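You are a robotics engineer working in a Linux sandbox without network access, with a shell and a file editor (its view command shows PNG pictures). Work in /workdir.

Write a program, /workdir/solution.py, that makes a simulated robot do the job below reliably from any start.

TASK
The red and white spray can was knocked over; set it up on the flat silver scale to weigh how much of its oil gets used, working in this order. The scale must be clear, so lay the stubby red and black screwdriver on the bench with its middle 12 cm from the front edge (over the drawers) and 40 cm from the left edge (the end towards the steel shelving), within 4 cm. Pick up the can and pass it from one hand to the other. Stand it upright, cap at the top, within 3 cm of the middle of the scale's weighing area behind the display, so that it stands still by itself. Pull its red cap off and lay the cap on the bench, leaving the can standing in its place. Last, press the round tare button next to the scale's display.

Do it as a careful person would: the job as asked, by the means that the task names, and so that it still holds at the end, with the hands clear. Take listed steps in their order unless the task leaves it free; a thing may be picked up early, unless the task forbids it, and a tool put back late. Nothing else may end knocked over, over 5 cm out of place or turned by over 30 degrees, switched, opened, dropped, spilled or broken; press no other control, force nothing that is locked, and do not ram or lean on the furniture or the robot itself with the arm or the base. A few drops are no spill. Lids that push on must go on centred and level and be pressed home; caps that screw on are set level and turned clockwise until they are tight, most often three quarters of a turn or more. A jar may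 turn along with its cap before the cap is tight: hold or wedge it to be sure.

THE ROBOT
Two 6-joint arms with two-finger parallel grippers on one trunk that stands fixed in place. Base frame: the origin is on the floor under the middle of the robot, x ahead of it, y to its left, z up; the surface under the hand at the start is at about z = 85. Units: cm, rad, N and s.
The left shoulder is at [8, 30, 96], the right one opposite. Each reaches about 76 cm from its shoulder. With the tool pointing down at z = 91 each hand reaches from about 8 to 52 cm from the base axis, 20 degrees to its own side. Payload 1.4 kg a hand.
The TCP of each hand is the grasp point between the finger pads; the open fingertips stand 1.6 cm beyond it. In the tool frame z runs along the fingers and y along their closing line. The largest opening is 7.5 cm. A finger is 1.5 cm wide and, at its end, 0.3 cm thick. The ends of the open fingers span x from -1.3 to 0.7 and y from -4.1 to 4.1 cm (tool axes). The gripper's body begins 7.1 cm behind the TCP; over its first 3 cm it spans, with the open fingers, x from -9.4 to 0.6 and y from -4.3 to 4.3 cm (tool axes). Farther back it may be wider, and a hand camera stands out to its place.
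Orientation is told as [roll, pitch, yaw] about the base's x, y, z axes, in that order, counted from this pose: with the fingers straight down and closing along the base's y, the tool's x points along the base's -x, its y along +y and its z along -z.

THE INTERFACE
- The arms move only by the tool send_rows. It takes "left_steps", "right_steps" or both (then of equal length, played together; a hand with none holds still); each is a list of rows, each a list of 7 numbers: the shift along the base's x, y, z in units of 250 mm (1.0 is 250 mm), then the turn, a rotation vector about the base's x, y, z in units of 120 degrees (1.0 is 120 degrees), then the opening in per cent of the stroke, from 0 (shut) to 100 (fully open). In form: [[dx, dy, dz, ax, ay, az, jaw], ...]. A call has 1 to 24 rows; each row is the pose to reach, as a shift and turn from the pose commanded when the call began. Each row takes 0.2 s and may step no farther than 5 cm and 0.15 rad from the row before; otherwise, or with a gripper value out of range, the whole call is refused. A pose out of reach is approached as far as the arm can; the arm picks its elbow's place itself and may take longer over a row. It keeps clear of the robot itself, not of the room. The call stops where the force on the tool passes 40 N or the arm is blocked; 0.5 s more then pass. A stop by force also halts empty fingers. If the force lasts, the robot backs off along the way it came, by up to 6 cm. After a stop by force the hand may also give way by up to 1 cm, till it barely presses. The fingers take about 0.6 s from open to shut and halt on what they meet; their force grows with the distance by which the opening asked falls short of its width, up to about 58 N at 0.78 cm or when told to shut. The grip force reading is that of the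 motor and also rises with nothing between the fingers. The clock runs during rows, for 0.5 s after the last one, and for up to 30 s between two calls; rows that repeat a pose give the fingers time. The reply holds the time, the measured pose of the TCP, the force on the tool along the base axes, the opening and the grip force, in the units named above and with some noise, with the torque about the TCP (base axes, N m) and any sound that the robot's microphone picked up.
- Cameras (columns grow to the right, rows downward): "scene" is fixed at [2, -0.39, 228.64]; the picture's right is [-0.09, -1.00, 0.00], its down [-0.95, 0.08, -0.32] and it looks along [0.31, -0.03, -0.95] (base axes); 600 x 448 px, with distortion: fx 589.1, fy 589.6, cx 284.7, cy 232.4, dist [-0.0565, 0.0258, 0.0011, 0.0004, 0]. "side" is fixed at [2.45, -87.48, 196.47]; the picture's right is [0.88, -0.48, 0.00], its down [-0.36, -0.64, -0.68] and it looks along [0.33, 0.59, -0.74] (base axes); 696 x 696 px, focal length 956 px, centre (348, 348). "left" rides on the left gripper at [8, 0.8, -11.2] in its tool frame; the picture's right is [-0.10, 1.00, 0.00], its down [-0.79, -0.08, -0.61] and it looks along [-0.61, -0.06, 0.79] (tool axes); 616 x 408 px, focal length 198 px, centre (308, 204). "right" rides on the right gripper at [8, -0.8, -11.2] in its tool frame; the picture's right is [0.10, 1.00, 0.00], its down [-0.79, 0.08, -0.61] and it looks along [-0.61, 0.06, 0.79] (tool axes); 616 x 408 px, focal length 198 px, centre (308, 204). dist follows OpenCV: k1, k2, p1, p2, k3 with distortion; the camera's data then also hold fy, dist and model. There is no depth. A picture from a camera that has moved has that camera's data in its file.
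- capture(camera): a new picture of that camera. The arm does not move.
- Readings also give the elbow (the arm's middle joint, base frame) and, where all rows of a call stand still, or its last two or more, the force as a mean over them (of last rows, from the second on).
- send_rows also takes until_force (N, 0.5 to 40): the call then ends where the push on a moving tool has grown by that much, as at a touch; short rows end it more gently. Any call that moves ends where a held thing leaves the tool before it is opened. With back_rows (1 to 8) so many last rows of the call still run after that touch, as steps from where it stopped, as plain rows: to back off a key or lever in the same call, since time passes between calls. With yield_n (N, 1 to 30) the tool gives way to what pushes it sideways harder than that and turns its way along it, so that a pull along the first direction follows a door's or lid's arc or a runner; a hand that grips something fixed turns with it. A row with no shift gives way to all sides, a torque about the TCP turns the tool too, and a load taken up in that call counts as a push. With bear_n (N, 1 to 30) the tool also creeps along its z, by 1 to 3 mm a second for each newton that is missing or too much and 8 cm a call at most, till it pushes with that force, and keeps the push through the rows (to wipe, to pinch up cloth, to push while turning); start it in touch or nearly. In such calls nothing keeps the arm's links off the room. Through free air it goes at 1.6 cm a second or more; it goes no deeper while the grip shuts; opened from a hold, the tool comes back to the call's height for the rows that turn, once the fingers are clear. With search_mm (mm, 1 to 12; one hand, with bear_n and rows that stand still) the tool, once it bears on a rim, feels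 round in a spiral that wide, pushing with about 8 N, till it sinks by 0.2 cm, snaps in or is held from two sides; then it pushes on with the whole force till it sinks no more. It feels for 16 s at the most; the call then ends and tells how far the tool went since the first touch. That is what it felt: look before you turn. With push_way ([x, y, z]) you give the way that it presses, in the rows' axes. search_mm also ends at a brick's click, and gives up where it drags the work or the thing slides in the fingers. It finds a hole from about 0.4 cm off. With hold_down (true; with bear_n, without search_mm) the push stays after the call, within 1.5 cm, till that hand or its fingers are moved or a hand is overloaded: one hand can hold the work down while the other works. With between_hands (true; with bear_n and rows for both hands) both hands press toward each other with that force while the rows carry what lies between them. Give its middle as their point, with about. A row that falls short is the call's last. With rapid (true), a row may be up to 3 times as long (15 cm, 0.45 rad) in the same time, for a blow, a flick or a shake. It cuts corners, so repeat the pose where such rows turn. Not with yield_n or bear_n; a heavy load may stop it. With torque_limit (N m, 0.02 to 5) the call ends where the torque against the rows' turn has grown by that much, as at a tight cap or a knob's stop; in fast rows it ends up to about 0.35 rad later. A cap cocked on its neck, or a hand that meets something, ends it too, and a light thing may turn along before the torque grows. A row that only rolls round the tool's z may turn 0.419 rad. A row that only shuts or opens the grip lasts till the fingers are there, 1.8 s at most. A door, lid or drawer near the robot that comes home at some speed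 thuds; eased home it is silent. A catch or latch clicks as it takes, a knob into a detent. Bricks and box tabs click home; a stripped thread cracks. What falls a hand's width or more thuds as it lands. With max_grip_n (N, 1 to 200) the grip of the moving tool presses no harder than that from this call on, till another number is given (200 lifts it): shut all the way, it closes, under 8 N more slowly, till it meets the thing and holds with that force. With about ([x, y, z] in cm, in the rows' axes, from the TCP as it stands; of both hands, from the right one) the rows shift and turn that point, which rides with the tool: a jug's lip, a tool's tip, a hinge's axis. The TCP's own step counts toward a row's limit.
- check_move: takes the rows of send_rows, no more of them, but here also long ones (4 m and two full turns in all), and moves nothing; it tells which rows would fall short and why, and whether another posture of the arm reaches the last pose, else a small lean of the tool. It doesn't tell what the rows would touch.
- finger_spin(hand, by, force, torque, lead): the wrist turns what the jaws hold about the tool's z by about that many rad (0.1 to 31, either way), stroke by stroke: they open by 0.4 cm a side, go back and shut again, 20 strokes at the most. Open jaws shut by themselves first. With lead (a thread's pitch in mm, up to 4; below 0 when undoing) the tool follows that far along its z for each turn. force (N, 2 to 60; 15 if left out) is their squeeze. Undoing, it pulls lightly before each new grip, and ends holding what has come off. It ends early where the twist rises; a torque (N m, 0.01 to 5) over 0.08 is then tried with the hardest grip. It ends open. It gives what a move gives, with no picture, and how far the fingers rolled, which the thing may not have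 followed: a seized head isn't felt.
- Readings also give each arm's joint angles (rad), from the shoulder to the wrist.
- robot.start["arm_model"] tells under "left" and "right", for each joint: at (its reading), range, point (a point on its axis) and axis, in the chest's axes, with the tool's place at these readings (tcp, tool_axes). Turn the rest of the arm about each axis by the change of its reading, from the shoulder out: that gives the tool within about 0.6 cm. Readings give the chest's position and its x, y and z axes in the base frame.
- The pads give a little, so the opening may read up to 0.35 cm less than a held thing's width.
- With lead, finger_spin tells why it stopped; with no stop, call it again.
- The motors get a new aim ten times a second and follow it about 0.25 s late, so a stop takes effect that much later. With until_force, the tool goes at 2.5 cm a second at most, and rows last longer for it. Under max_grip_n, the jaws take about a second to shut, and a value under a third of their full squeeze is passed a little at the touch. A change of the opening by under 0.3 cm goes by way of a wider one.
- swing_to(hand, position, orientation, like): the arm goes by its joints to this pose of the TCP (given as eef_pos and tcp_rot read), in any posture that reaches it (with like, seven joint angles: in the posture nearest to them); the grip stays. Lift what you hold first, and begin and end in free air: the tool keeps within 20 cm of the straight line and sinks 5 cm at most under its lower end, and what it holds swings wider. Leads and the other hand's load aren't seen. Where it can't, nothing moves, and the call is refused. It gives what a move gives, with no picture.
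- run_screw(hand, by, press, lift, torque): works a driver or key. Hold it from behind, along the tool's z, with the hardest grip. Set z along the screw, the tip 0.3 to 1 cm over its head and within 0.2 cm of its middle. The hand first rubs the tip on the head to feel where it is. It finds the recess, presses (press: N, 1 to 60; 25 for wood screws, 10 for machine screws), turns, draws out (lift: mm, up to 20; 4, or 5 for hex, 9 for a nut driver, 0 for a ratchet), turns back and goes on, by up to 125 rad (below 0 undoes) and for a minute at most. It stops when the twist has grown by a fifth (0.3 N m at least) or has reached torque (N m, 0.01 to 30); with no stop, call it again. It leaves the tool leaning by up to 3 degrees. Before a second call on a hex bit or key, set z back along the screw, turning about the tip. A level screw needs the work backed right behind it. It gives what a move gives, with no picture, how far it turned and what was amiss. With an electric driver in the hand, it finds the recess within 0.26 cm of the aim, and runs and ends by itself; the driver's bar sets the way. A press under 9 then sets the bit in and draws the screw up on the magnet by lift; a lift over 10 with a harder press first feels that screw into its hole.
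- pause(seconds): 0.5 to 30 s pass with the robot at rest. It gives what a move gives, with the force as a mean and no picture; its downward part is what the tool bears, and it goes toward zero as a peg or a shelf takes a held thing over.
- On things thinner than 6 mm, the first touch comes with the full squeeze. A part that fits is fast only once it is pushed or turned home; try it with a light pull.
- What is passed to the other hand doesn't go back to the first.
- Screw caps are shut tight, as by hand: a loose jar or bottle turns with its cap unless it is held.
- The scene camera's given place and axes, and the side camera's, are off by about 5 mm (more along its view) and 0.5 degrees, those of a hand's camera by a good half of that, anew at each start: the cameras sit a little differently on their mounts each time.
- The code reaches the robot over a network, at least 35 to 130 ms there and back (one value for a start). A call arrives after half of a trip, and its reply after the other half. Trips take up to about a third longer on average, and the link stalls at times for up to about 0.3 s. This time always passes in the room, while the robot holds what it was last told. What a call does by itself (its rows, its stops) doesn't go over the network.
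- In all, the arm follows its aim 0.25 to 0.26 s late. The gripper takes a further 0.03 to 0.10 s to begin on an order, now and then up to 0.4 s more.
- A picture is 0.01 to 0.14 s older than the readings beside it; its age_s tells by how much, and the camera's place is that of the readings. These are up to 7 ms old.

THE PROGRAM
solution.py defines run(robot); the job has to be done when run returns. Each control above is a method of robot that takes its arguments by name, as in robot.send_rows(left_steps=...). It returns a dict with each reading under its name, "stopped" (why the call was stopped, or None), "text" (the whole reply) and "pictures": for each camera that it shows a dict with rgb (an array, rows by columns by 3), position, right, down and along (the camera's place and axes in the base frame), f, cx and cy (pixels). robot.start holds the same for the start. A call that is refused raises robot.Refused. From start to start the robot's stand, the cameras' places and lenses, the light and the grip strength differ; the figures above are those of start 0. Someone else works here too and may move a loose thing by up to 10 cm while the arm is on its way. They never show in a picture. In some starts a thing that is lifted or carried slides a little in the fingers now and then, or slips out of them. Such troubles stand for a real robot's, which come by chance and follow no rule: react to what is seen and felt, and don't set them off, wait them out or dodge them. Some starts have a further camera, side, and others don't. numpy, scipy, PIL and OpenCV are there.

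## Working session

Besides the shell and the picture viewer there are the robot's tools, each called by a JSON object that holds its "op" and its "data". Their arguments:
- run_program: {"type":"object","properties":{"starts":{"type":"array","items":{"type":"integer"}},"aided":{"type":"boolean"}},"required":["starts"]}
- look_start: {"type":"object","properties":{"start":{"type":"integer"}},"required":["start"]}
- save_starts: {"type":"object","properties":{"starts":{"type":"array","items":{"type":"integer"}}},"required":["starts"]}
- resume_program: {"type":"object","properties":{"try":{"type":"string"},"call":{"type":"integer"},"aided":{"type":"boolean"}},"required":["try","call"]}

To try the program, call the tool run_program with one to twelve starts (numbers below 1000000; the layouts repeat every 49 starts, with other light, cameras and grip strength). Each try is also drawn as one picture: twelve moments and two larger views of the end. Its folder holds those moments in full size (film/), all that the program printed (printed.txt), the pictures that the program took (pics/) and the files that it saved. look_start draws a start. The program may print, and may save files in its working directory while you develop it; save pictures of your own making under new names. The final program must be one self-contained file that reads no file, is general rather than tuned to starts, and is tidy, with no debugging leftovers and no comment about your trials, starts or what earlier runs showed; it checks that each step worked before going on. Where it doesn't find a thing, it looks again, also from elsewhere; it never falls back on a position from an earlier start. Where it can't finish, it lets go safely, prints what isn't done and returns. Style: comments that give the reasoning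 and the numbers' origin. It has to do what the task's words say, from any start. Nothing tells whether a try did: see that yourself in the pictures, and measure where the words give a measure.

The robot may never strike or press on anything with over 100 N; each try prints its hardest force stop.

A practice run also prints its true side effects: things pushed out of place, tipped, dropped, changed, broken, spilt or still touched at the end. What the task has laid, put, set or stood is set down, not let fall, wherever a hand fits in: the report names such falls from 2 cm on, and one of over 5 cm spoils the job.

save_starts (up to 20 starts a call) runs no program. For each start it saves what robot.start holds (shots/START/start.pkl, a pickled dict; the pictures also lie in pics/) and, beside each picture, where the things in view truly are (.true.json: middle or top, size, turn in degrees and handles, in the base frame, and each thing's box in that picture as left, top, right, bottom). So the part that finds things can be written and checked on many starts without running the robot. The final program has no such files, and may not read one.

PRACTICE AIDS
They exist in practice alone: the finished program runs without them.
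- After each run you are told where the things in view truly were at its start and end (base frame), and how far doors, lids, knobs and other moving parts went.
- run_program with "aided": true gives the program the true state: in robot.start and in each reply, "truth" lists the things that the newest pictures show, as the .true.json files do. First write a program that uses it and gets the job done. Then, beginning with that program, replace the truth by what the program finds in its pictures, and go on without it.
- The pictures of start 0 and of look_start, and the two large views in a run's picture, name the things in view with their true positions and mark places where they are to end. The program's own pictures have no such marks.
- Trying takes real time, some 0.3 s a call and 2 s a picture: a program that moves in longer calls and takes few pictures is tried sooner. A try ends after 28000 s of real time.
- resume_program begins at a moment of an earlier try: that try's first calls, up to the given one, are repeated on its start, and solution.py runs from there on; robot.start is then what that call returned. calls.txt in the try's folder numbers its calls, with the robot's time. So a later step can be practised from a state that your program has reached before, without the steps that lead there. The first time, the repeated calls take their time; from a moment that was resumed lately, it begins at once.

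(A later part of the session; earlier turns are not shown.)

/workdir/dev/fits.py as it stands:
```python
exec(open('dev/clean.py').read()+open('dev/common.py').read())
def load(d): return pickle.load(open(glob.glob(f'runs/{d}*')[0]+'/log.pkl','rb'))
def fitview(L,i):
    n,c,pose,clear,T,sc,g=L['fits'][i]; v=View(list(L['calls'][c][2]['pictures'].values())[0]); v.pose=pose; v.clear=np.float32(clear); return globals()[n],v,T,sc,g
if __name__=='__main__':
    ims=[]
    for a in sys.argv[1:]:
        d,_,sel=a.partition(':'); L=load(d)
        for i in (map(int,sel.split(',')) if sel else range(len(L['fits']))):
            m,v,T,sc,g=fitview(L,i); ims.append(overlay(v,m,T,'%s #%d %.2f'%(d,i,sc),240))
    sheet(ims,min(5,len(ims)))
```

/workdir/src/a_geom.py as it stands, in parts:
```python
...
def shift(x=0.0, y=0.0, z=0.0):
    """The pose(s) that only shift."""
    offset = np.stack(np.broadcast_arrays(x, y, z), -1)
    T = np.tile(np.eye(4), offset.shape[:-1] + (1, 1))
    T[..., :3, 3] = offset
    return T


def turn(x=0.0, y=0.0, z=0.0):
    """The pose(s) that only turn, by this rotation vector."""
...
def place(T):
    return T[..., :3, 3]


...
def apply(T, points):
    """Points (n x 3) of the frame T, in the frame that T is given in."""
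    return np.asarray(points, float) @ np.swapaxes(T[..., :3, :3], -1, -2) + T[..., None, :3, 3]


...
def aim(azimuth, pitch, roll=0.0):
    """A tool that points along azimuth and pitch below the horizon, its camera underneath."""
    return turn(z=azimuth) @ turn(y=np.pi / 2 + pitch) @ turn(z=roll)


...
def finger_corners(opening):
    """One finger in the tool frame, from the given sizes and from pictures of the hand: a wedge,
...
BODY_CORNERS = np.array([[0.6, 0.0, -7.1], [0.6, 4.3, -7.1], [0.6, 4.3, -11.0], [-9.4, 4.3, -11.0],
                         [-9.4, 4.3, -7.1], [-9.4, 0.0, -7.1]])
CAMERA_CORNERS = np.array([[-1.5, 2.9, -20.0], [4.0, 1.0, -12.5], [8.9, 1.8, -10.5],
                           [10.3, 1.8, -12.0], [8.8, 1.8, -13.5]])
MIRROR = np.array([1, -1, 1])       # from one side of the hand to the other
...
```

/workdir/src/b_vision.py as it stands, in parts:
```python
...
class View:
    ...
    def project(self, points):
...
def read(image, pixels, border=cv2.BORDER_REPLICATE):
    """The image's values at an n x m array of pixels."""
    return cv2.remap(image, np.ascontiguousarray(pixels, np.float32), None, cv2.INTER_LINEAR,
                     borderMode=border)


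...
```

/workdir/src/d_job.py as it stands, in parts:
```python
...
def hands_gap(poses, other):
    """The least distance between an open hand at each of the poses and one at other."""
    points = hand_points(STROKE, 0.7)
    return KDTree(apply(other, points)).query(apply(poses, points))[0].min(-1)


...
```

{"op": "run_program", "data": {"starts": [1,2,3,4], "aided": true}}

```text
start 1: the program ran to its end; ended at 111 s after 50 calls; force stops 0; side effects: none; picture: runs/011_start1/film.png
truly, at the start (base frame, cm): stubby screwdriver middle [62.8, -5.0, 88.4], turned -90.0 degrees; loading bench top [68.5, -7.5, 85.0], turned -90.0 degrees; penetrating oil can middle [64.4, -37.6, 88.3], turned -150.0 degrees; parts scale pan top [64.8, -5.0, 86.8], turned -90.0 degrees; parts scale tare button middle [54.4, -10.5, 86.9], slid to -0.0 (shut 0.0, open 0.2); oilstone middle [51.2, -38.2, 86.2], turned -1.0 degrees; sponge middle [60.0, 35.0, 86.6]; tape measure middle [59.0, -20.0, 88.3], turned -90.0 degrees; clamp drawer middle [55.1, -36.0, 72.1], slid to 0.0 (shut 0.0, open 38.0); tool drawer middle [55.1, 21.0, 72.1], slid to 0.0 (shut 0.0, open 38.0); job card middle [70.5, -31.0, 85.1], turned -86.0 degrees; lid middle [67.9, -43.9, 88.3], turned -150.0 degrees; aluminium offcut middle [69.2, 47.0, 86.1], turned -90.0 degrees; parts scale middle [63.0, -5.0, 85.9], turned -90.0 degrees; aluminium offcut middle [71.0, 43.9, 85.8], turned -90.0 degrees; scrap tin middle [71.0, 46.0, 88.0], turned -90.0 degrees
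truly, at the end (base frame, cm): stubby screwdriver middle [62.8, -5.0, 88.4], turned -90.0 degrees; loading bench top [68.5, -7.5, 85.0], turned -90.0 degrees; penetrating oil can middle [64.4, -37.6, 88.3], turned -150.0 degrees; parts scale pan top [64.8, -5.0, 86.8], turned -90.0 degrees; parts scale tare button middle [54.4, -10.5, 86.9], slid to -0.0 (shut 0.0, open 0.2); oilstone middle [51.2, -38.2, 86.2], turned -1.0 degrees; sponge middle [60.0, 35.0, 86.6]; tape measure middle [59.0, -20.0, 88.3], turned -90.0 degrees; lid middle [67.9, -43.9, 88.3], turned -150.0 degrees; clamp drawer middle [55.1, -36.0, 72.1], slid to 0.0 (shut 0.0, open 38.0); inspection stamp middle [71.0, -46.5, 88.5], turned -148.0 degrees; ink pad middle [67.5, -56.0, 85.6], turned -93.0 degrees; aluminium offcut middle [69.2, 47.0, 86.1], turned -90.0 degrees; job card middle [70.5, -31.0, 85.1], turned -86.0 degrees
truly, parts that move: parts scale tare button slides from 0 (shut) to 2 (open) mm: -0 at the start, -0 to -0 on the way, -0 at the end; clamp drawer slides from 0 (shut) to 380 (open) mm: 0 at the start, 0 to 0 on the way, 0 at the end; tool drawer slides from 0 (shut) to 380 (open) mm: 0 at the start, 0 to 0 on the way, 0 at the end; chuck lever turns from 0 (shut) to 100 (open) degrees: 90.3 at the start, 90.3 to 90.3 on the way, 90.3 at the end; right chuck jaw slides from 0 (shut) to 10 (open) mm: 7.9 at the start, 7.9 to 7.9 on the way, 7.9 at the end; left chuck jaw slides from 0 (shut) to 10 (open) mm: 7.9 at the start, 7.9 to 7.9 on the way, 7.9 at the end; rear chuck jaw slides from 0 (shut) to 10 (open) mm: 7.9 at the start, 7.9 to 7.9 on the way, 7.9 at the end
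Trying again: there is no way to grip the screwdriver.
Trying again: there is no way to grip the screwdriver.
Trying again: there is no way to grip the screwdriver.
Trying again: there is no way to grip the screwdriver.
Trying again: there is no way to grip the screwdriver.
Trying again: there is no way to grip the screwdriver.
Traceback (most recent call last):
  File "solution.py", line 1432, in run
    try: _run(Proxy())
         ~~~~^^^^^^^^^
  File "solution.py", line 1372, in run
    job.work(step)
    ~~~~~~~~^^^^^^
  File "solution.py", line 1365, in work
    raise Trouble("it failed too often")
<run_path>.Trouble: it failed too often

start 2: the program ran to its end; ended at 387 s after 221 calls; force stops 0; side effects: none; picture: runs/011_start2/film.png
truly, at the start (base frame, cm): stubby screwdriver middle [57.8, -10.0, 88.4], turned -90.0 degrees; loading bench top [63.5, -12.5, 85.0], turned -90.0 degrees; penetrating oil can middle [59.4, -42.6, 88.3], turned -150.0 degrees; parts scale pan top [59.8, -10.0, 86.8], turned -90.0 degrees; parts scale tare button middle [49.4, -15.5, 86.9], slid to -0.0 (shut 0.0, open 0.2); oilstone middle [46.2, -43.2, 86.2], turned -1.0 degrees; tape measure middle [54.0, -25.0, 88.3], turned -90.0 degrees; sponge middle [55.0, 30.0, 86.6]; clamp drawer middle [50.1, -41.0, 72.1], slid to 0.0 (shut 0.0, open 38.0); tool drawer middle [50.1, 16.0, 72.1], slid to 0.0 (shut 0.0, open 38.0); job card middle [65.5, -36.0, 85.1], turned -86.0 degrees; aluminium offcut middle [64.2, 42.0, 86.1], turned -90.0 degrees; parts scale middle [58.0, -10.0, 85.9], turned -90.0 degrees; scrap tin middle [66.0, 41.0, 88.0], turned -90.0 degrees; lid middle [62.9, -48.9, 88.3], turned -150.0 degrees; aluminium offcut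 middle [67.8, 42.1, 85.9], turned -90.0 degrees
truly, at the end (base frame, cm): stubby screwdriver middle [44.8, 10.5, 86.6], turned -71.0 degrees; loading bench top [63.5, -12.5, 85.0], turned -90.0 degrees; penetrating oil can middle [60.9, -9.3, 94.9], turned 45.0 degrees; parts scale pan top [59.8, -10.0, 86.8], turned -90.0 degrees; parts scale tare button middle [49.4, -15.5, 86.9], slid to -0.0 (shut 0.0, open 0.2); lid middle [43.6, -27.6, 88.2], turned -155.0 degrees; oilstone middle [46.2, -43.2, 86.2], turned -1.0 degrees; tape measure middle [54.0, -25.0, 88.3], turned -90.0 degrees; sponge middle [55.0, 30.0, 86.6]; clamp drawer middle [50.1, -41.0, 72.1], slid to 0.0 (shut 0.0, open 38.0); aluminium offcut middle [64.2, 42.0, 86.1], turned -90.0 degrees; scrap tin middle [66.0, 41.0, 88.0], turned -90.0 degrees; job card middle [65.5, -36.0, 85.1], turned -86.0 degrees; inspection stamp middle [66.0, -51.5, 88.5], turned -148.0 degrees; aluminium offcut middle [67.8, 42.1, 85.9], turned -90.0 degrees; ink pad middle [62.5, -61.0, 85.6], turned -93.0 degrees
truly, parts that move: parts scale tare button slides from 0 (shut) to 2 (open) mm: -0 at the start, -0 to -0 on the way, -0 at the end; clamp drawer slides from 0 (shut) to 380 (open) mm: 0 at the start, 0 to 0 on the way, 0 at the end; tool drawer slides from 0 (shut) to 380 (open) mm: 0 at the start, 0 to 0 on the way, 0 at the end; chuck lever turns from 0 (shut) to 100 (open) degrees: 90.3 at the start, 90.3 to 90.3 on the way, 90.3 at the end; right chuck jaw slides from 0 (shut) to 10 (open) mm: 7.9 at the start, 7.9 to 7.9 on the way, 7.9 at the end; left chuck jaw slides from 0 (shut) to 10 (open) mm: 7.9 at the start, 7.9 to 7.9 on the way, 7.9 at the end; rear chuck jaw slides from 0 (shut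) to 10 (open) mm: 7.9 at the start, 7.9 to 7.9 on the way, 7.9 at the end
Trying again: the right hand missed the can.
Trying again: the right hand missed the can.
Trying again: the right hand missed the can.
Trying again: the right hand missed the can.
Trying again: the right hand missed the can.
Trying again: the right hand missed the can.
Traceback (most recent call last):
  File "solution.py", line 1432, in run
    try: _run(Proxy())
         ~~~~^^^^^^^^^
  File "solution.py", line 1372, in run
    job.work(step)
    ~~~~~~~~^^^^^^
  File "solution.py", line 1365, in work
    raise Trouble("it failed too often")
<run_path>.Trouble: it failed too often

start 3: the program ran to its end; ended at 27 s after 14 calls; force stops 0; side effects: none; picture: runs/011_start3/film.png
truly, at the start (base frame, cm): stubby screwdriver middle [52.8, -5.0, 88.4], turned -90.0 degrees; loading bench top [58.5, -7.5, 85.0], turned -90.0 degrees; penetrating oil can middle [54.4, -37.6, 88.3], turned -150.0 degrees; parts scale pan top [54.8, -5.0, 86.8], turned -90.0 degrees; parts scale tare button middle [44.4, -10.5, 86.9], slid to -0.0 (shut 0.0, open 0.2); oilstone middle [41.2, -38.2, 86.2], turned -1.0 degrees; sponge middle [50.0, 35.0, 86.6]; tape measure middle [49.0, -20.0, 88.3], turned -90.0 degrees; clamp drawer middle [45.1, -36.0, 72.1], slid to 0.0 (shut 0.0, open 38.0); tool drawer middle [45.1, 21.0, 72.1], slid to 0.0 (shut 0.0, open 38.0); job card middle [60.5, -31.0, 85.1], turned -86.0 degrees; lid middle [57.9, -43.9, 88.3], turned -150.0 degrees; aluminium offcut middle [61.0, 43.9, 85.8], turned -90.0 degrees; aluminium offcut middle [59.2, 47.0, 86.1], turned -90.0 degrees; scrap tin middle [61.0, 46.0, 88.0], turned -90.0 degrees; inspection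 stamp middle [61.0, -46.5, 88.5], turned -148.0 degrees
truly, at the end (base frame, cm): stubby screwdriver middle [52.8, -5.0, 88.4], turned -90.0 degrees; loading bench top [58.5, -7.5, 85.0], turned -90.0 degrees; penetrating oil can middle [54.4, -37.6, 88.3], turned -150.0 degrees; parts scale pan top [54.8, -5.0, 86.8], turned -90.0 degrees; parts scale tare button middle [44.4, -10.5, 86.9], slid to -0.0 (shut 0.0, open 0.2); oilstone middle [41.2, -38.2, 86.2], turned -1.0 degrees; sponge middle [50.0, 35.0, 86.6]; tape measure middle [49.0, -20.0, 88.3], turned -90.0 degrees; lid middle [57.9, -43.9, 88.3], turned -150.0 degrees; aluminium offcut middle [59.2, 47.0, 86.1], turned -90.0 degrees; clamp drawer middle [45.1, -36.0, 72.1], slid to 0.0 (shut 0.0, open 38.0); inspection stamp middle [61.0, -46.5, 88.5], turned -148.0 degrees; scrap tin middle [61.0, 46.0, 88.0], turned -90.0 degrees; job card middle [60.5, -31.0, 85.1], turned -86.0 degrees; aluminium offcut middle [61.0, 43.9, 85.8], turned -90.0 degrees; ink pad middle [57.5, -56.0, 85.6], turned -93.0 degrees
truly, parts that move: parts scale tare button slides from 0 (shut) to 2 (open) mm: -0 at the start, -0 to -0 on the way, -0 at the end; clamp drawer slides from 0 (shut) to 380 (open) mm: 0 at the start, 0 to 0 on the way, 0 at the end; tool drawer slides from 0 (shut) to 380 (open) mm: 0 at the start, 0 to 0 on the way, 0 at the end; chuck lever turns from 0 (shut) to 100 (open) degrees: 90.3 at the start, 90.3 to 90.3 on the way, 90.3 at the end; right chuck jaw slides from 0 (shut) to 10 (open) mm: 7.9 at the start, 7.9 to 7.9 on the way, 7.9 at the end; left chuck jaw slides from 0 (shut) to 10 (open) mm: 7.9 at the start, 7.9 to 7.9 on the way, 7.9 at the end; rear chuck jaw slides from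 0 (shut) to 10 (open) mm: 7.9 at the start, 7.9 to 7.9 on the way, 7.9 at the end
 _run(Proxy())
         ~~~~^^^^^^^^^
  File "solution.py", line 1372, in run
    job.work(step)
    ~~~~~~~~^^^^^^
  File "solution.py", line 1360, in work
    if step():
       ~~~~^^
  File "solution.py", line 1398, in g
    r = f(s, *a, **k)
  File "solution.py", line 1195, in get_bearings
    self.goal = at(self.front, [10 - depth + GOAL_FROM_FRONT, 12 + width - GOAL_FROM_LEFT, 0])
                                ~~~^~~~~~~
TypeError: unsupported operand type(s) for -: 'int' and 'NoneType'

start 4: the program ran to its end; ended at 388 s after 228 calls; force stops 0; side effects: none; picture: runs/011_start4/film.png
truly, at the start (base frame, cm): stubby screwdriver middle [57.8, -5.0, 88.4], turned -90.0 degrees; loading bench top [63.5, -7.5, 85.0], turned -90.0 degrees; penetrating oil can middle [59.4, -37.6, 88.3], turned -150.0 degrees; parts scale pan top [59.8, -5.0, 86.8], turned -90.0 degrees; parts scale tare button middle [49.4, -10.5, 86.9], slid to -0.0 (shut 0.0, open 0.2); oilstone middle [46.2, -38.2, 86.2], turned -1.0 degrees; sponge middle [55.0, 35.0, 86.6]; tape measure middle [54.0, -20.0, 88.3], turned -90.0 degrees; clamp drawer middle [50.1, -36.0, 72.1], slid to 0.0 (shut 0.0, open 38.0); tool drawer middle [50.1, 21.0, 72.1], slid to 0.0 (shut 0.0, open 38.0); job card middle [65.5, -31.0, 85.1], turned -86.0 degrees; lid middle [62.9, -43.9, 88.3], turned -150.0 degrees; aluminium offcut middle [66.0, 43.9, 85.8], turned -90.0 degrees; inspection stamp middle [66.0, -46.5, 88.5], turned -148.0 degrees; scrap tin middle [66.0, 46.0, 88.0], turned -90.0 degrees; chuck lever middle [63.9, 10.1, 89.6], turned to 90.3 degrees (shut 0.0, open 100.0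)
truly, at the end (base frame, cm): stubby screwdriver middle [43.7, 15.9, 86.6], turned -66.0 degrees; loading bench top [63.5, -7.5, 85.0], turned -90.0 degrees; penetrating oil can middle [61.4, -4.1, 94.9], turned 26.0 degrees; parts scale pan top [59.8, -5.0, 86.8], turned -90.0 degrees; parts scale tare button middle [49.4, -10.5, 86.9], slid to -0.0 (shut 0.0, open 0.2); oilstone middle [46.2, -38.2, 86.2], turned -1.0 degrees; sponge middle [55.0, 35.0, 86.6]; lid middle [43.0, -15.7, 88.3], turned -150.0 degrees; tape measure middle [54.6, -19.7, 88.3], turned -96.0 degrees; clamp drawer middle [50.1, -36.0, 72.1], slid to 0.0 (shut 0.0, open 38.0); inspection stamp middle [66.0, -46.5, 88.5], turned -148.0 degrees; scrap tin middle [66.0, 46.0, 88.0], turned -90.0 degrees; aluminium offcut middle [66.0, 43.9, 85.8], turned -90.0 degrees; job card middle [65.5, -31.0, 85.1], turned -86.0 degrees; ink pad middle [62.5, -56.0, 85.6], turned -93.0 degrees
truly, parts that move: parts scale tare button slides from 0 (shut) to 2 (open) mm: -0 at the start, -0 to -0 on the way, -0 at the end; clamp drawer slides from 0 (shut) to 380 (open) mm: 0 at the start, 0 to 0 on the way, 0 at the end; tool drawer slides from 0 (shut) to 380 (open) mm: 0 at the start, 0 to 0 on the way, 0 at the end; chuck lever turns from 0 (shut) to 100 (open) degrees: 90.3 at the start, 90.3 to 90.3 on the way, 90.3 at the end; right chuck jaw slides from 0 (shut) to 10 (open) mm: 7.9 at the start, 7.9 to 7.9 on the way, 7.9 at the end; left chuck jaw slides from 0 (shut) to 10 (open) mm: 7.9 at the start, 7.9 to 7.9 on the way, 7.9 at the end; rear chuck jaw slides from 0 (shut) to 10 (open) mm: 7.9 at the start, 7.9 to 7.9 on the way, 7.9 at the end
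Trying again: the right hand missed the can.
Trying again: the right hand missed the can.
Trying again: the right hand missed the can.
Trying again: the right hand missed the can.
Trying again: the right hand missed the can.
Trying again: the right hand missed the can.
Traceback (most recent call last):
  File "solution.py", line 1432, in run
    try: _run(Proxy())
         ~~~~^^^^^^^^^
  File "solution.py", line 1372, in run
    job.work(step)
    ~~~~~~~~^^^^^^
  File "solution.py", line 1365, in work
    raise Trouble("it failed too often")
<run_path>.Trouble: it failed too often
```

```bash
cd /workdir; cat > dev/tr.sh <<'E'
# usage: tr.sh run pattern [from to]
grep -E "$2" /workdir/runs/$1/trace.txt | awk -v a=${3:-0} -v b=${4:-999} '$1>=a && $1<=b' | sed -E 's/true \[[^]]*\] tilt/tilt/' | tr -s ' ' | cut -c1-${W:-130}
E
sh dev/tr.sh 011_start4 'FIT|====|TROUB|TEXT|travel|in load|jaws 0' 0 160; sh dev/tr.sh 011_start2 'FIT|====|TROUB|TEXT|jaws 0' 120 160
```

```text
 0 ===== get_bearings
 5 FIT#0 scale 0.73 [57.5 -5.4 86.8] az0 p-90 search 
 7 l travel [ 49.2 0.3 103. ] az-34 p50 err [0.09 0.03 0.03] [-0.1 0.1 -0.3] sp5.3 w 7.5
 8 FIT#1 scale 0.58 [57.6 -5.9 87.9] az58 p-90 moved [ 0.16 -0.53 1.08] 
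 9 l travel [ 31. 40. 105.] az20 p60 err [-0.1 -0.02 -0.02] [ 0.2 -0.2 0.4] sp4.7 w 7.5
 11 r travel [ 48.4 -9.7 103. ] az26 p55 err [-0.01 -0.02 -0.07] [0.1 0.5 0.2] sp6.9 w 7.5
 12 FIT#2 scale 0.58 [58. -4.4 87.3] az12 p-90 moved [0.53 0.91 0.47] 
 13 r travel [ 31. -40. 105.] az-20 p60 err [ 0.06 0. -0.04] [-0.1 -0.1 -0.2] sp4.8 w 7.5
 14 ===== clear_scale
 15 FIT#3 scale 0.73 [57.8 -5.2 86.8] az0 p-90 moved [-0. 0. 0.] 
 15 FIT#4 screwdriver 0.59 [57.7 -0.5 88.5] az-90 p-0 search tilt 0 est-true [-0.1 -0.21 0.13]
 16 l travel [ 49.3 2.3 103. ] az-33 p50 err [-0.14 -0.15 0.01] [-0.3 -0.1 -0.2] sp5.4 w 7.5
 17 FIT#5 screwdriver 0.63 [57.6 -0.4 88.3] az-94 p1 moved [-0.21 0.08 -0.22] tilt 0 est-true [-0.46 -0.13 -0.11]
 19 l travel [57.1 1.3 93.3] az-84 p33 err [0.35 0.02 0.19] [ 0.1 0.5 -0.3] sp2.6 w 6.51
 23 l jaws 0.0 3.49 56.6 [57.5 -2.2 88.8] az-84 p32
 24 l tool in load [-0.5 -0. 1.8] az16 p-57
 25 l travel [43.1 18.6 90.6] az-59 p40 err [ 0.04 -0.23 0.05] [ 0.1 0.3 -0.1] sp8.7 w 3.49
 25 l tool in load [-0.5 -0. 1.8] az16 p-57
 31 ===== clear_scale
 32 l travel [ 31. 40. 105.] az20 p60 err [ 0.03 0.03 -0.09] [ 0.2 -0.4 0.1] sp4.7 w 5.12
 33 FIT#6 scale 0.73 [57.8 -5.2 86.8] az0 p-90 moved [-0. 0. 0.] 
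 33 FIT#7 screwdriver 0.56 [41.9 20.1 86.7] az-68 p-0 search tilt 0 est-true [-0.04 -0.17 0.13]
 33 ===== stand_can
 34 FIT#8 scale 0.73 [57.8 -5.2 86.8] az0 p-90 moved [ 0. -0. 0.] 
 34 FIT#9 can 0.71 [ 55. -30.8 88.3] az-60 p-0 search tilt 90 est-true [-0.41 -0.2 0. ]
 34 FIT#10 can 0.37 [ 57.4 -33.8 85. ] az0 p-90 search tilt 90 est-true [-2.04 3.83 4.8 ]
 35 r travel [ 49.5 -36.9 103. ] az-9 p60 err [-0.08 -0.07 0.04] [0.2 0.1 0.4] sp5.6 w 7.5
 36 FIT#11 can 0.73 [ 55.9 -31.6 88. ] az-61 p-1 moved [ 0.85 -0.85 -0.14] tilt 90 est-true [ 0.45 -1.05 -0.15]
 37 r travel [ 55.8 -32.7 95.2] az-51 p63 err [-0.24 0.09 -0.5 ] [-0.5 -0.1 0.3] sp3.9 w 7.5
 38 FIT#12 can 0.63 [ 55.9 -31.9 88. ] az-61 p-1 moved [ 0.01 -0.33 -0. ] tilt 90 est-true [ 0.46 -1.38 -0.16]
 41 FIT#13 can 0.60 [ 56. -32.2 88. ] az-61 p-1 moved [ 0.07 -0.34 0.02] tilt 90 est-true [ 0.53 -1.72 -0.14]
 47 r jaws 0.0 6.52 56.1 [ 58.2 -36.2 87.9] az-51 p64
 49 FIT#14 can 0.60 [ 54.2 -30. 93. ] az-61 p-0 moved [-0.24 0.42 0.22] tilt 90 est-true [ 0.44 -1. 0.19]
 49 r tool in load [ 0.5 -0. 5. ] az-0 p-26
 49 ===== hand_over
 51 r travel [ 43.7 2.1 100.7] az71 p3 err [ 0.18 -0.22 -0.07] [0.2 0.3 0.3] sp7.0 w 6.52
 54 FIT#15 can 0.56 [41.4 0.2 97.1] az36 p-54 moved [0.12 0.25 0.21] tilt 37 est-true [-0.92 -0.53 0.99]
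 54 r tool in load [ 0.4 -0.1 4.7] az-0 p-26
 56 l travel [ 43. 10.9 107.3] az-62 p10 err [ 0.26 -0.03 0.09] [-0.2 0.2 -0.3] sp6.2 w 7.46
 57 FIT#16 can 0.67 [41.7 1.1 96.1] az38 p-54 moved [ 0.18 1.04 -0.95] tilt 37 est-true [-0.63 0.5 0.04]
 60 FIT#17 can 0.67 [41.6 1.1 96.2] az37 p-53 moved [-0.06 -0.02 0.05] tilt 37 est-true [-0.7 0.48 0.09]
 64 l jaws 0.0 6.52 55.7 [ 46.8 5. 105.2] az-61 p9
 69 r travel [ 31. -40. 105.] az-20 p60 err [-0.15 -0.09 -0.02] [-0.2 -0.3 -0.1] sp4.8 w 7.52
 70 FIT#18 can 0.54 [41.6 1. 96.5] az34 p-54 moved [ 0.22 -0.19 0.01] tilt 36 est-true [-0.61 0.23 0.27]
 70 l tool in load [-0.3 -0. 11. ] az-0 p10
 71 l travel [ 59.4 -4.9 100.8] az-55 p10 err [-0.31 -0.08 0.01] [-0.4 -0.4 0.2] sp9.4 w 6.52
 72 FIT#19 can 0.49 [59.7 -5.3 90.2] az162 p-89 moved [-0.06 0.03 0.05] tilt 2 est-true [-0.65 0.15 0.66]
 72 l tool in load [-0.3 0. 11. ] az-0 p10
 80 FIT#20 can 0.68 [59.9 -5.2 87.2] az162 p-90 moved [0.28 0.03 0.43] tilt 0 est-true [-0.51 0.55 0.43]
 80 ===== pull_cap
 81 l travel [56.5 2.2 96.9] az-65 p14 err [-0.18 0.09 -0.14] [-0.3 -0.2 0.3] sp7.6 w 7.52
 82 FIT#21 can 0.63 [59.9 -5.3 86.9] az136 p-90 moved [ 0.02 -0.1 -0.34] tilt 0 est-true [-0.46 0.44 0.09]
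 85 FIT#22 can 0.59 [59.8 -5.6 87. ] az95 p-90 moved [-0.16 -0.28 0.09] tilt 0 est-true [-0.62 0.15 0.18]
 89 l jaws 0.0 6.57 55.9 [59.7 -5.2 94.7] az-65 p14
 90 r travel [ 54.2 -11.1 104.4] az45 p10 err [ 0.1 -0.04 -0.16] [0.1 0.2 0. ] sp9.7 w 7.52
 91 FIT#23 can 0.67 [59.6 -6.1 87.3] az-179 p-90 moved [-0.16 -0.53 0.29] tilt 0 est-true [-0.78 -0.38 0.47]
 94 FIT#24 can 0.64 [59.6 -6.2 87.3] az176 p-90 moved [-0.09 -0.08 -0. ] tilt 0 est-true [-0.87 -0.46 0.47]
100 r jaws 0.0 6.34 56.0 [ 59.3 -6. 103.7] az46 p10
107 TEXT ['heard: pop']
113 l travel [ 31. 40. 105.] az20 p60 err [-0.04 0.13 0.04] [-0.1 -0.2 -0.3] sp4.7 w 7.51
114 FIT#25 cap 0.71 [ 62. -4.1 107.8] az179 p-82 moved [ 1.5 1.57 -0. ] tilt 13 est-true [-0.73 -0.41 0.32]
114 r tool in load [-2.3 -0. 3.6] az0 p4
114 ===== lay_cap
116 r travel [ 40.2 -24.4 93.5] az90 p86 err [-0.02 -0.06 0.08] [-0.2 0.2 0. ] sp3.9 w 6.34
117 FIT#26 cap 0.80 [ 40.2 -21.2 91.2] az-90 p-8 moved [-0.04 -0.4 0.39] tilt 84 est-true [ 0.29 -1.16 -0.27]
117 r tool in load [-1.8 0. 3.5] az-0 p12
125 FIT#27 cap 0.81 [ 39.6 -20.7 87.8] az-90 p-2 moved [-0.68 0.01 -0.32] tilt 90 est-true [ 0.2 -1.13 -0.3 ]
125 ===== clear_scale
126 r travel [ 31. -40. 105.] az-20 p60 err [ 0.18 0.09 -0.05] [0.1 0. 0.2] sp4.8 w 7.5
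127 FIT#28 scale 0.72 [57.8 -5.2 86.8] az0 p-90 moved [-0.01 0. 0. ] 
127 FIT#29 screwdriver 0.56 [41.9 20.1 86.7] az-68 p-0 search tilt 0 est-true [-0.05 -0.17 0.13]
127 ===== stand_can
128 FIT#30 scale 0.72 [57.8 -5.2 86.8] az0 p-90 moved [-0.01 -0. 0. ] 
128 FIT#31 can 0.57 [ 39.3 -19.3 88.3] az-95 p-0 search tilt 0 est-true [-22.83 -23.3 -6.6 ]
128 FIT#32 can 0.43 [ 35.3 -21.5 85. ] az0 p-90 search tilt 0 est-true [-26.07 -17.4 -1.8 ]
129 r travel [ 28.8 -26.9 103. ] az8 p55 err [ 0.13 -0.11 -0.07] [-0.1 -0.3 0.5] sp5.8 w 7.5
130 FIT#33 can 0.60 [ 39.9 -19.6 87.9] az-91 p-1 moved [ 1.03 -0.31 -0.33] tilt 0 est-true [-21.67 -23.62 -6.91]
131 r travel [ 39. -27.5 96. ] az-9 p85 err [-0.14 -0.14 0.05] [ 0. -0.2 0. ] sp4.1 w 7.5
132 FIT#34 can 0.57 [ 39.7 -20.2 87.8] az-90 p-0 moved [-0.03 -0.57 -0.19] tilt 0 est-true [-21.67 -24.18 -7.11]
135 FIT#35 can 0.56 [ 39.7 -20. 87.8] az-90 p-0 moved [-0.01 0.16 -0.02] tilt 0 est-true [-21.67 -24.02 -7.13]
139 r jaws 0.0 0.01 42.8 [ 39.9 -28.1 87.7] az-4 p85
139 TROUBLE the right hand missed the can
139 ===== recover
143 r travel [ 31. -40. 105.] az-20 p60 err [ 0.18 0.12 -0.05] [-0.3 0.1 -0. ] sp4.7 w 1.61
143 ===== stand_can
144 FIT#36 scale 0.72 [57.8 -5.2 86.8] az0 p-90 moved [-0. -0. 0.] 
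144 FIT#37 can 0.56 [ 39.3 -19.3 88.3] az-96 p-0 search tilt 0 est-true [-22.95 -23.24 -6.6 ]
144 FIT#38 can 0.43 [ 35.3 -21.5 85. ] az0 p-90 search tilt 0 est-true [-26.08 -17.38 -1.8 ]
145 r travel [ 28.7 -26.9 103. ] az8 p55 err [ 0.04 0.13 -0.19] [ 0.1 -0.1 0.2] sp5.7 w 1.61
146 FIT#39 can 0.60 [ 39.9 -19.6 87.9] az-91 p-1 moved [ 1.1 -0.33 -0.3 ] tilt 0 est-true [-21.69 -23.59 -6.88]
148 r travel [ 39. -27.5 96. ] az-7 p85 err [ 0.2 -0.07 -0.08] [-0. 0.1 -0. ] sp4.0 w 7.52
149 FIT#40 can 0.58 [ 39.8 -20.3 87.7] az-91 p-0 moved [-0.08 -0.72 -0.28] tilt 0 est-true [-21.77 -24.3 -7.18]
152 FIT#41 can 0.56 [ 39.7 -20.2 87.7] az-90 p0 moved [ 0.08 0.14 -0.01] tilt 0 est-true [-21.66 -24.16 -7.19]
156 r jaws 0.0 0.0 42.7 [ 39.6 -28.2 87.7] az-1 p85
156 TROUBLE the right hand missed the can
156 ===== recover
160 r travel [ 31. -40. 105.] az-20 p60 err [ 0.27 0.15 -0.04] [-0.3 0.2 -0.1] sp4.7 w 1.59
160 ===== stand_can
121 FIT#33 can 0.59 [ 42.7 -25.9 87.9] az-64 p-0 moved [ 0.15 -0.55 -0.32] tilt 0 est-true [-14.65 -23.86 -6.91]
123 FIT#34 can 0.56 [ 42.9 -26.1 87.6] az-65 p-1 moved [ 0.16 -0.2 -0.36] tilt 0 est-true [-14.5 -24.07 -7.26]
126 FIT#35 can 0.54 [ 42.9 -26.1 87.6] az-65 p-0 moved [-0.06 -0.1 0.04] tilt 0 est-true [-14.57 -24.18 -7.22]
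129 r jaws 0.0 0.03 41.4 [ 46.2 -33.4 87.4] az-66 p70
129 TROUBLE the right hand missed the can
129 ===== recover
133 ===== stand_can
134 FIT#36 scale 0.59 [57.8 -9.9 86.8] az0 p-90 moved [-0.01 0.03 0. ] 
134 FIT#37 can 0.61 [ 44.6 -30. 88.3] az112 p-0 search tilt 0 est-true [-19.43 -13.25 -6.6 ]
134 FIT#38 can 0.53 [ 42.3 -26.7 85. ] az0 p-90 search tilt 0 est-true [-18.56 -17.39 -1.8 ]
136 FIT#39 can 0.62 [ 44.7 -30.2 88. ] az113 p-0 moved [ 0.09 -0.21 -0.23] tilt 0 est-true [-19.35 -13.47 -6.82]
139 FIT#40 can 0.57 [ 44.1 -30.4 87.7] az114 p-1 moved [-0.79 -0.25 -0.27] tilt 0 est-true [-20.19 -13.74 -7.08]
142 FIT#41 can 0.57 [ 44.1 -30.6 87.7] az115 p-1 moved [ 0. -0.17 -0.04] tilt 0 est-true [-20.2 -13.92 -7.11]
146 r jaws 0.0 0.0 45.0 [ 40.7 -23.3 87.6] az-15 p84
146 TROUBLE the right hand missed the can
146 ===== recover
151 ===== stand_can
152 FIT#42 scale 0.59 [57.8 -9.9 86.8] az0 p-90 moved [-0.01 0.03 0. ] 
152 FIT#43 can 0.61 [ 44.6 -30. 88.3] az113 p-0 search tilt 0 est-true [-19.49 -13.26 -6.6 ]
152 FIT#44 can 0.53 [ 42.3 -26.7 85. ] az0 p-90 search tilt 0 est-true [-18.56 -17.4 -1.8 ]
154 FIT#45 can 0.62 [ 44.7 -30.2 88.1] az113 p-1 moved [ 0.11 -0.22 -0.16] tilt 0 est-true [-19.37 -13.48 -6.75]
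157 FIT#46 can 0.58 [ 44.1 -30.4 87.7] az115 p-1 moved [-0.83 -0.22 -0.35] tilt 0 est-true [-20.26 -13.73 -7.08]
160 FIT#47 can 0.58 [ 44.1 -30.6 87.6] az116 p-1 moved [ 0. -0.22 -0.05] tilt 0 est-true [-20.28 -13.95 -7.13]
```

View /workdir/runs/011_start4/film.png

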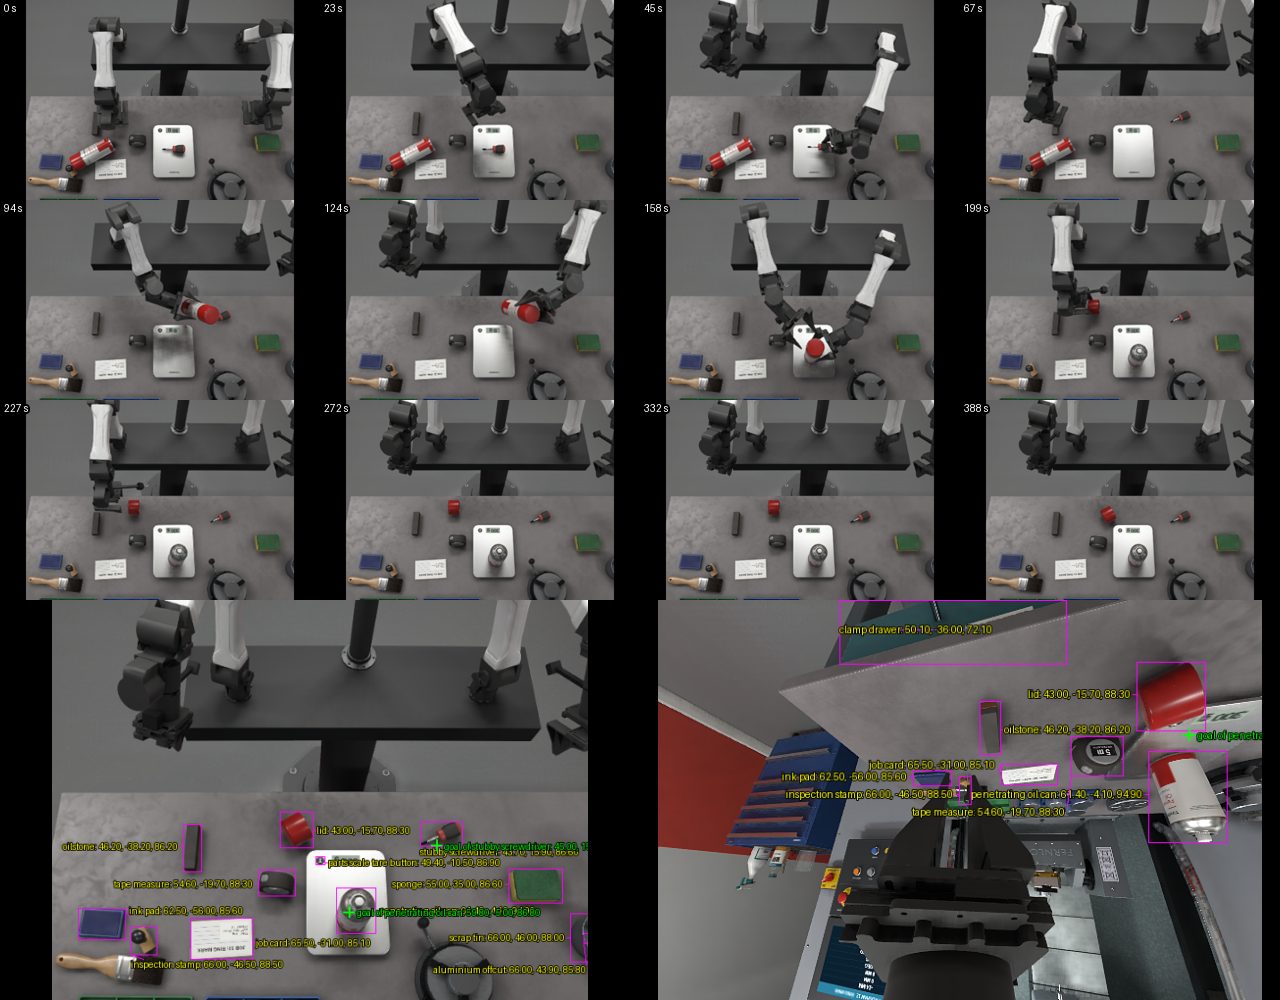

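```bash
cd /workdir; cat > dev/moves.py <<'E'
import pickle,sys,glob,numpy as np
for d in sorted(glob.glob('runs/'+sys.argv[1]+'*')):
    L=pickle.load(open(d+'/log.pkl','rb')); last={}; out=[]
    for i,(n,kw,r) in enumerate(L['calls']):
        for t in (r.get('truth') or []) if n=='capture' else []:
            if 'centre' not in t or 'alumin' in t['name'] or t['name'] in ('lid','stubby screwdriver'): continue
            c=np.array(t['centre']); k=t['name']
            if k in last and np.linalg.norm(c-last[k][0])>.15 and ('can' not in k or abs(c[2]-last[k][0][2])<.4 and c[2]<96): out.append('%s %d-%d %s'%(k[-7:],last[k][1]+1,i+1,(c-last[k][0]).round(1)))
            last[k]=(c,i)
    print(d[5:],'; '.join(out))
E
python dev/moves.py 011; W=150 sh dev/tr.sh 011_start4 '.' 95 114;  W=150 sh dev/tr.sh 011_start4 'look' 0 130 | cut -c1-45 | paste - - -; python dev/fits.py 011_start4:1,2,11,12,13,14,23,24,25,26
```

```text
011_start1 
011_start2 oil can 87-104 [1.  1.1 0. ]
011_start3 
011_start4 oil can 94-114 [1.  1.6 0. ]
 95 r .move [ 56.4 -9.3 104. ] az45 p10 err [-0.01 0.03 -0.18] [-0.1 0.1 -0. ] sp10.0 w 7.52
 95 r settle [ 56.4 -9.3 104. ] az45 p10 err [-0.01 0.03 -0.18] [-0.1 0.1 -0. ] sp10.0 w 7.52
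 96 r .move [ 59.5 -6.2 103.3] az45 p10 err [-0.39 -0.24 -0.56] [-0.1 -0.3 -0.2] sp10.4 w 7.51
 97 r .move [ 59.5 -6.2 103.3] az45 p10 err [-0.4 -0.21 -0.34] [-0.1 -0.4 -0. ] sp10.4 w 7.46
 98 r .move [ 59.5 -6.2 103.3] az45 p10 err [-0.38 -0.2 -0.31] [-0.3 -0.5 0.1] sp10.4 w 7.49
 99 r .move [ 59.5 -6.2 103.3] az45 p10 err [-0.4 -0.18 -0.27] [-0.1 -0.4 -0.1] sp10.4 w 7.49
 99 r settle [ 59.5 -6.2 103.3] az45 p10 err [-0.4 -0.18 -0.27] [-0.1 -0.4 -0.1] sp10.4 w 7.49
100 r jaws 0.0 6.34 56.0 [ 59.3 -6. 103.7] az46 p10
101 l relax [60.7 -3.8 94.7] az-63 p14
102 r relax [ 59.3 -6. 103.8] az46 p9
103 l push [-0. -0. -5.] at [60.65 -3.84 94.4 ] p14.2 F [4.7, -0.1, 6.4] w 6.57
104 r push [0. 0. 4.] at [ 59.31 -6.01 104.03] p9.2 F [-0.2, -0.4, -5.3] w 6.34
105 l push [-0. -0. -6.5] at [60.62 -3.81 94.29] p14.0 F [-0.5, 0.6, 6.9] w 6.57
106 r push [0. 0. 5.5] at [ 59.31 -6. 104.08] p9.0 F [-4.3, -1.1, -7.0] w 6.34
107 TEXT ['heard: pop']
107 l push [-0. -0. -8.] at [60.61 -3.8 94.16] p14.1 F [0.0, -0.4, 9.3] w 6.57
108 r push [0. 0. 7.] at [ 59.91 -5.78 111.01] p-1.6 F [-0.5, 0.3, -2.0] w 6.34
109 l push [0. 0. 0.] at [60.66 -3.73 94.65] p13.7 F [-6.3, 3.8, -0.1] w 6.57
110 l relax [60.8 -3.5 94.7] az-63 p14
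111 l jaws 8.2 7.51 0.0 [60.8 -3.6 94.8] az-63 p14
112 l .move [57.2 3.3 96.7] az-63 p14 err [0.49 0.09 0.11] [-0.1 0.3 -0.4] sp7.7 w 7.51
113 l travel [ 31. 40. 105.] az20 p60 err [-0.04 0.13 0.04] [-0.1 -0.2 -0.3] sp4.7 w 7.51
114 r .look twist [-0.94 2.3 -0.42 -4.69] n 10 off [-0.18 -0.72 -0.47] mount [-0.17 0.05 0.13]
114 FIT#25 cap 0.71 [ 62. -4.1 107.8] az179 p-82 moved [ 1.5 1.57 -0. ] tilt 13 est-true [-0.73 -0.41 0.32]
114 r tool in load [-2.3 -0. 3.6] az0 p4
114 ===== lay_cap
 6 l .look twist [-0.1 3.15 0.89 3.14] n 1 of	 8 l .look twist [0.7 3.25 1.03 4.05] n 2 off	 10 r .look twist [ 0.08 2. 0. -3.84] n 1 off
 12 r .look twist [-0.22 2.03 0.13 -4.19] n 2	 14 l .look twist [0.62 3.13 1.15 3.91] n 3 o	 17 l .look twist [1.59 3.24 1.55 4.77] n 4 o
 36 r .look twist [-0.25 2.09 -0. -4.15] n 3 	 38 r .look twist [-1.06 2.1 -0.53 -4.83] n 4	 41 r .look twist [-0.93 2.09 -0.51 -4.77] n 
 49 r .look twist [-1.2 2.09 -0.69 -5.01] n 6	 54 r .look twist [-0.9 2.2 -0.52 -4.7 ] n 7 	 57 l .look twist [0.45 3.35 0.76 3.85] n 5 o
 60 l .look twist [0.24 3.41 0.63 3.69] n 6 o	 70 l .look twist [0.17 3.46 0.62 3.66] n 7 o	 72 l .look twist [0.19 3.55 0.64 3.68] n 8 o
 80 l .look twist [0.18 3.58 0.61 3.67] n 9 o	 82 l .look twist [0.16 3.6 0.61 3.67] n 10 o	 85 l .look twist [0.17 3.62 0.61 3.68] n 11 
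 91 r .look twist [-0.94 2.23 -0.49 -4.72] n 	 94 r .look twist [-0.96 2.27 -0.45 -4.72] n 	114 r .look twist [-0.94 2.3 -0.42 -4.69] n 1
117 r .look twist [-0.85 2.26 -0.33 -4.67] n 	125 r .look twist [-0.83 2.22 -0.32 -4.69] n 	130 r .look twist [-0.84 2.18 -0.31 -4.68] n 
```

View /workdir/v/a.png

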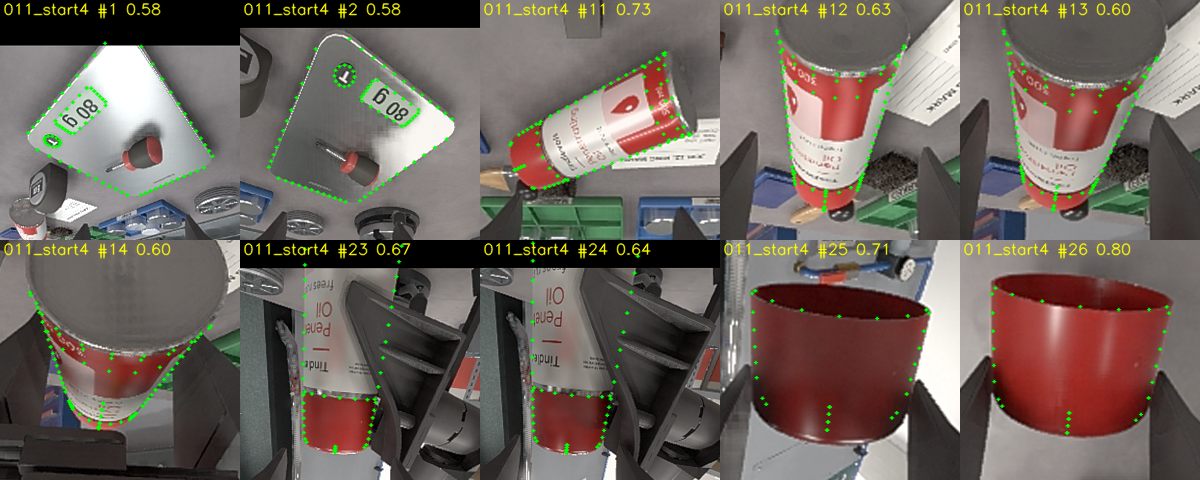

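```bash
cd /workdir; cat > dev/t7.py <<'E'
exec(open('dev/fits.py').read().split("if __name__")[0])
def rd(l,h):
    r=l[h+'_tcp_rot']; return shift(*l[h+'_eef_pos'])@turn(z=r[2])@turn(y=r[1])@turn(x=r[0])@turn(y=np.pi)
L=load('011_start4'); m,v,T,sc,g=fitview(L,23)
hold=shift(z=7.6)@aim(np.radians(-65),np.radians(14))@shift(z=-.4)
H=shift(*place(T))@hold
im=cv2.resize(np.uint8(255*(v.rgb/255)**.6),None,fx=2,fy=2,interpolation=cv2.INTER_CUBIC)
for c,col in((finger_corners(6.55)*MIRROR,(0,255,0)),(BODY_CORNERS*MIRROR,(255,255,0)),(CAMERA_CORNERS*MIRROR,(0,255,255))):
    cv2.polylines(im,[np.int32(v.project(apply(H,c))*2+.5)],False,col,1,cv2.LINE_AA)
cv2.imwrite('v/a.png',im[:700,350:,::-1])
for az,p in((45,10),(60,20),(70,20),(70,10)): print(az,p,hands_gap(shift(z=16)@aim(np.radians([az]),np.radians(p)),hold))
E
python dev/t7.py;  sh dev/tr.sh 011_start2 'settle|jaws|relax' 78 93
```

```text
45 10 [0.74]
60 20 [0.26]
70 20 [0.44]
70 10 [0.45]
 80 l settle [57.2 -5.7 95.4] az-65 p10 err [-0.04 -0.03 0.08] [-0.1 -0.1 0.1] sp8.5 w 7.49
 81 l settle [59.1 -9.7 94.6] az-65 p10 err [-0.24 0.02 -0.08] [-0.2 -0.2 0.3] sp7.2 w 7.49
 82 l jaws 0.0 6.55 58.2 [59.1 -9.7 94.8] az-65 p10
 82 r jaws 7.5 7.49 0.0 [ 31. -40. 105.2] az-20 p60
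 88 r settle [ 55.9 -12.7 105.1] az33 p25 err [ 0.24 -0.07 -0.06] [0.2 0.2 0. ] sp12.6 w 7.49
 92 r settle [ 59.3 -10.5 103.2] az33 p25 err [-0.66 -0.59 -0.39] [ 0.7 -1.2 -0.2] sp10.6 w 7.46
 93 r jaws 0.0 6.41 57.8 [ 59.5 -10.6 103.9] az32 p24
```

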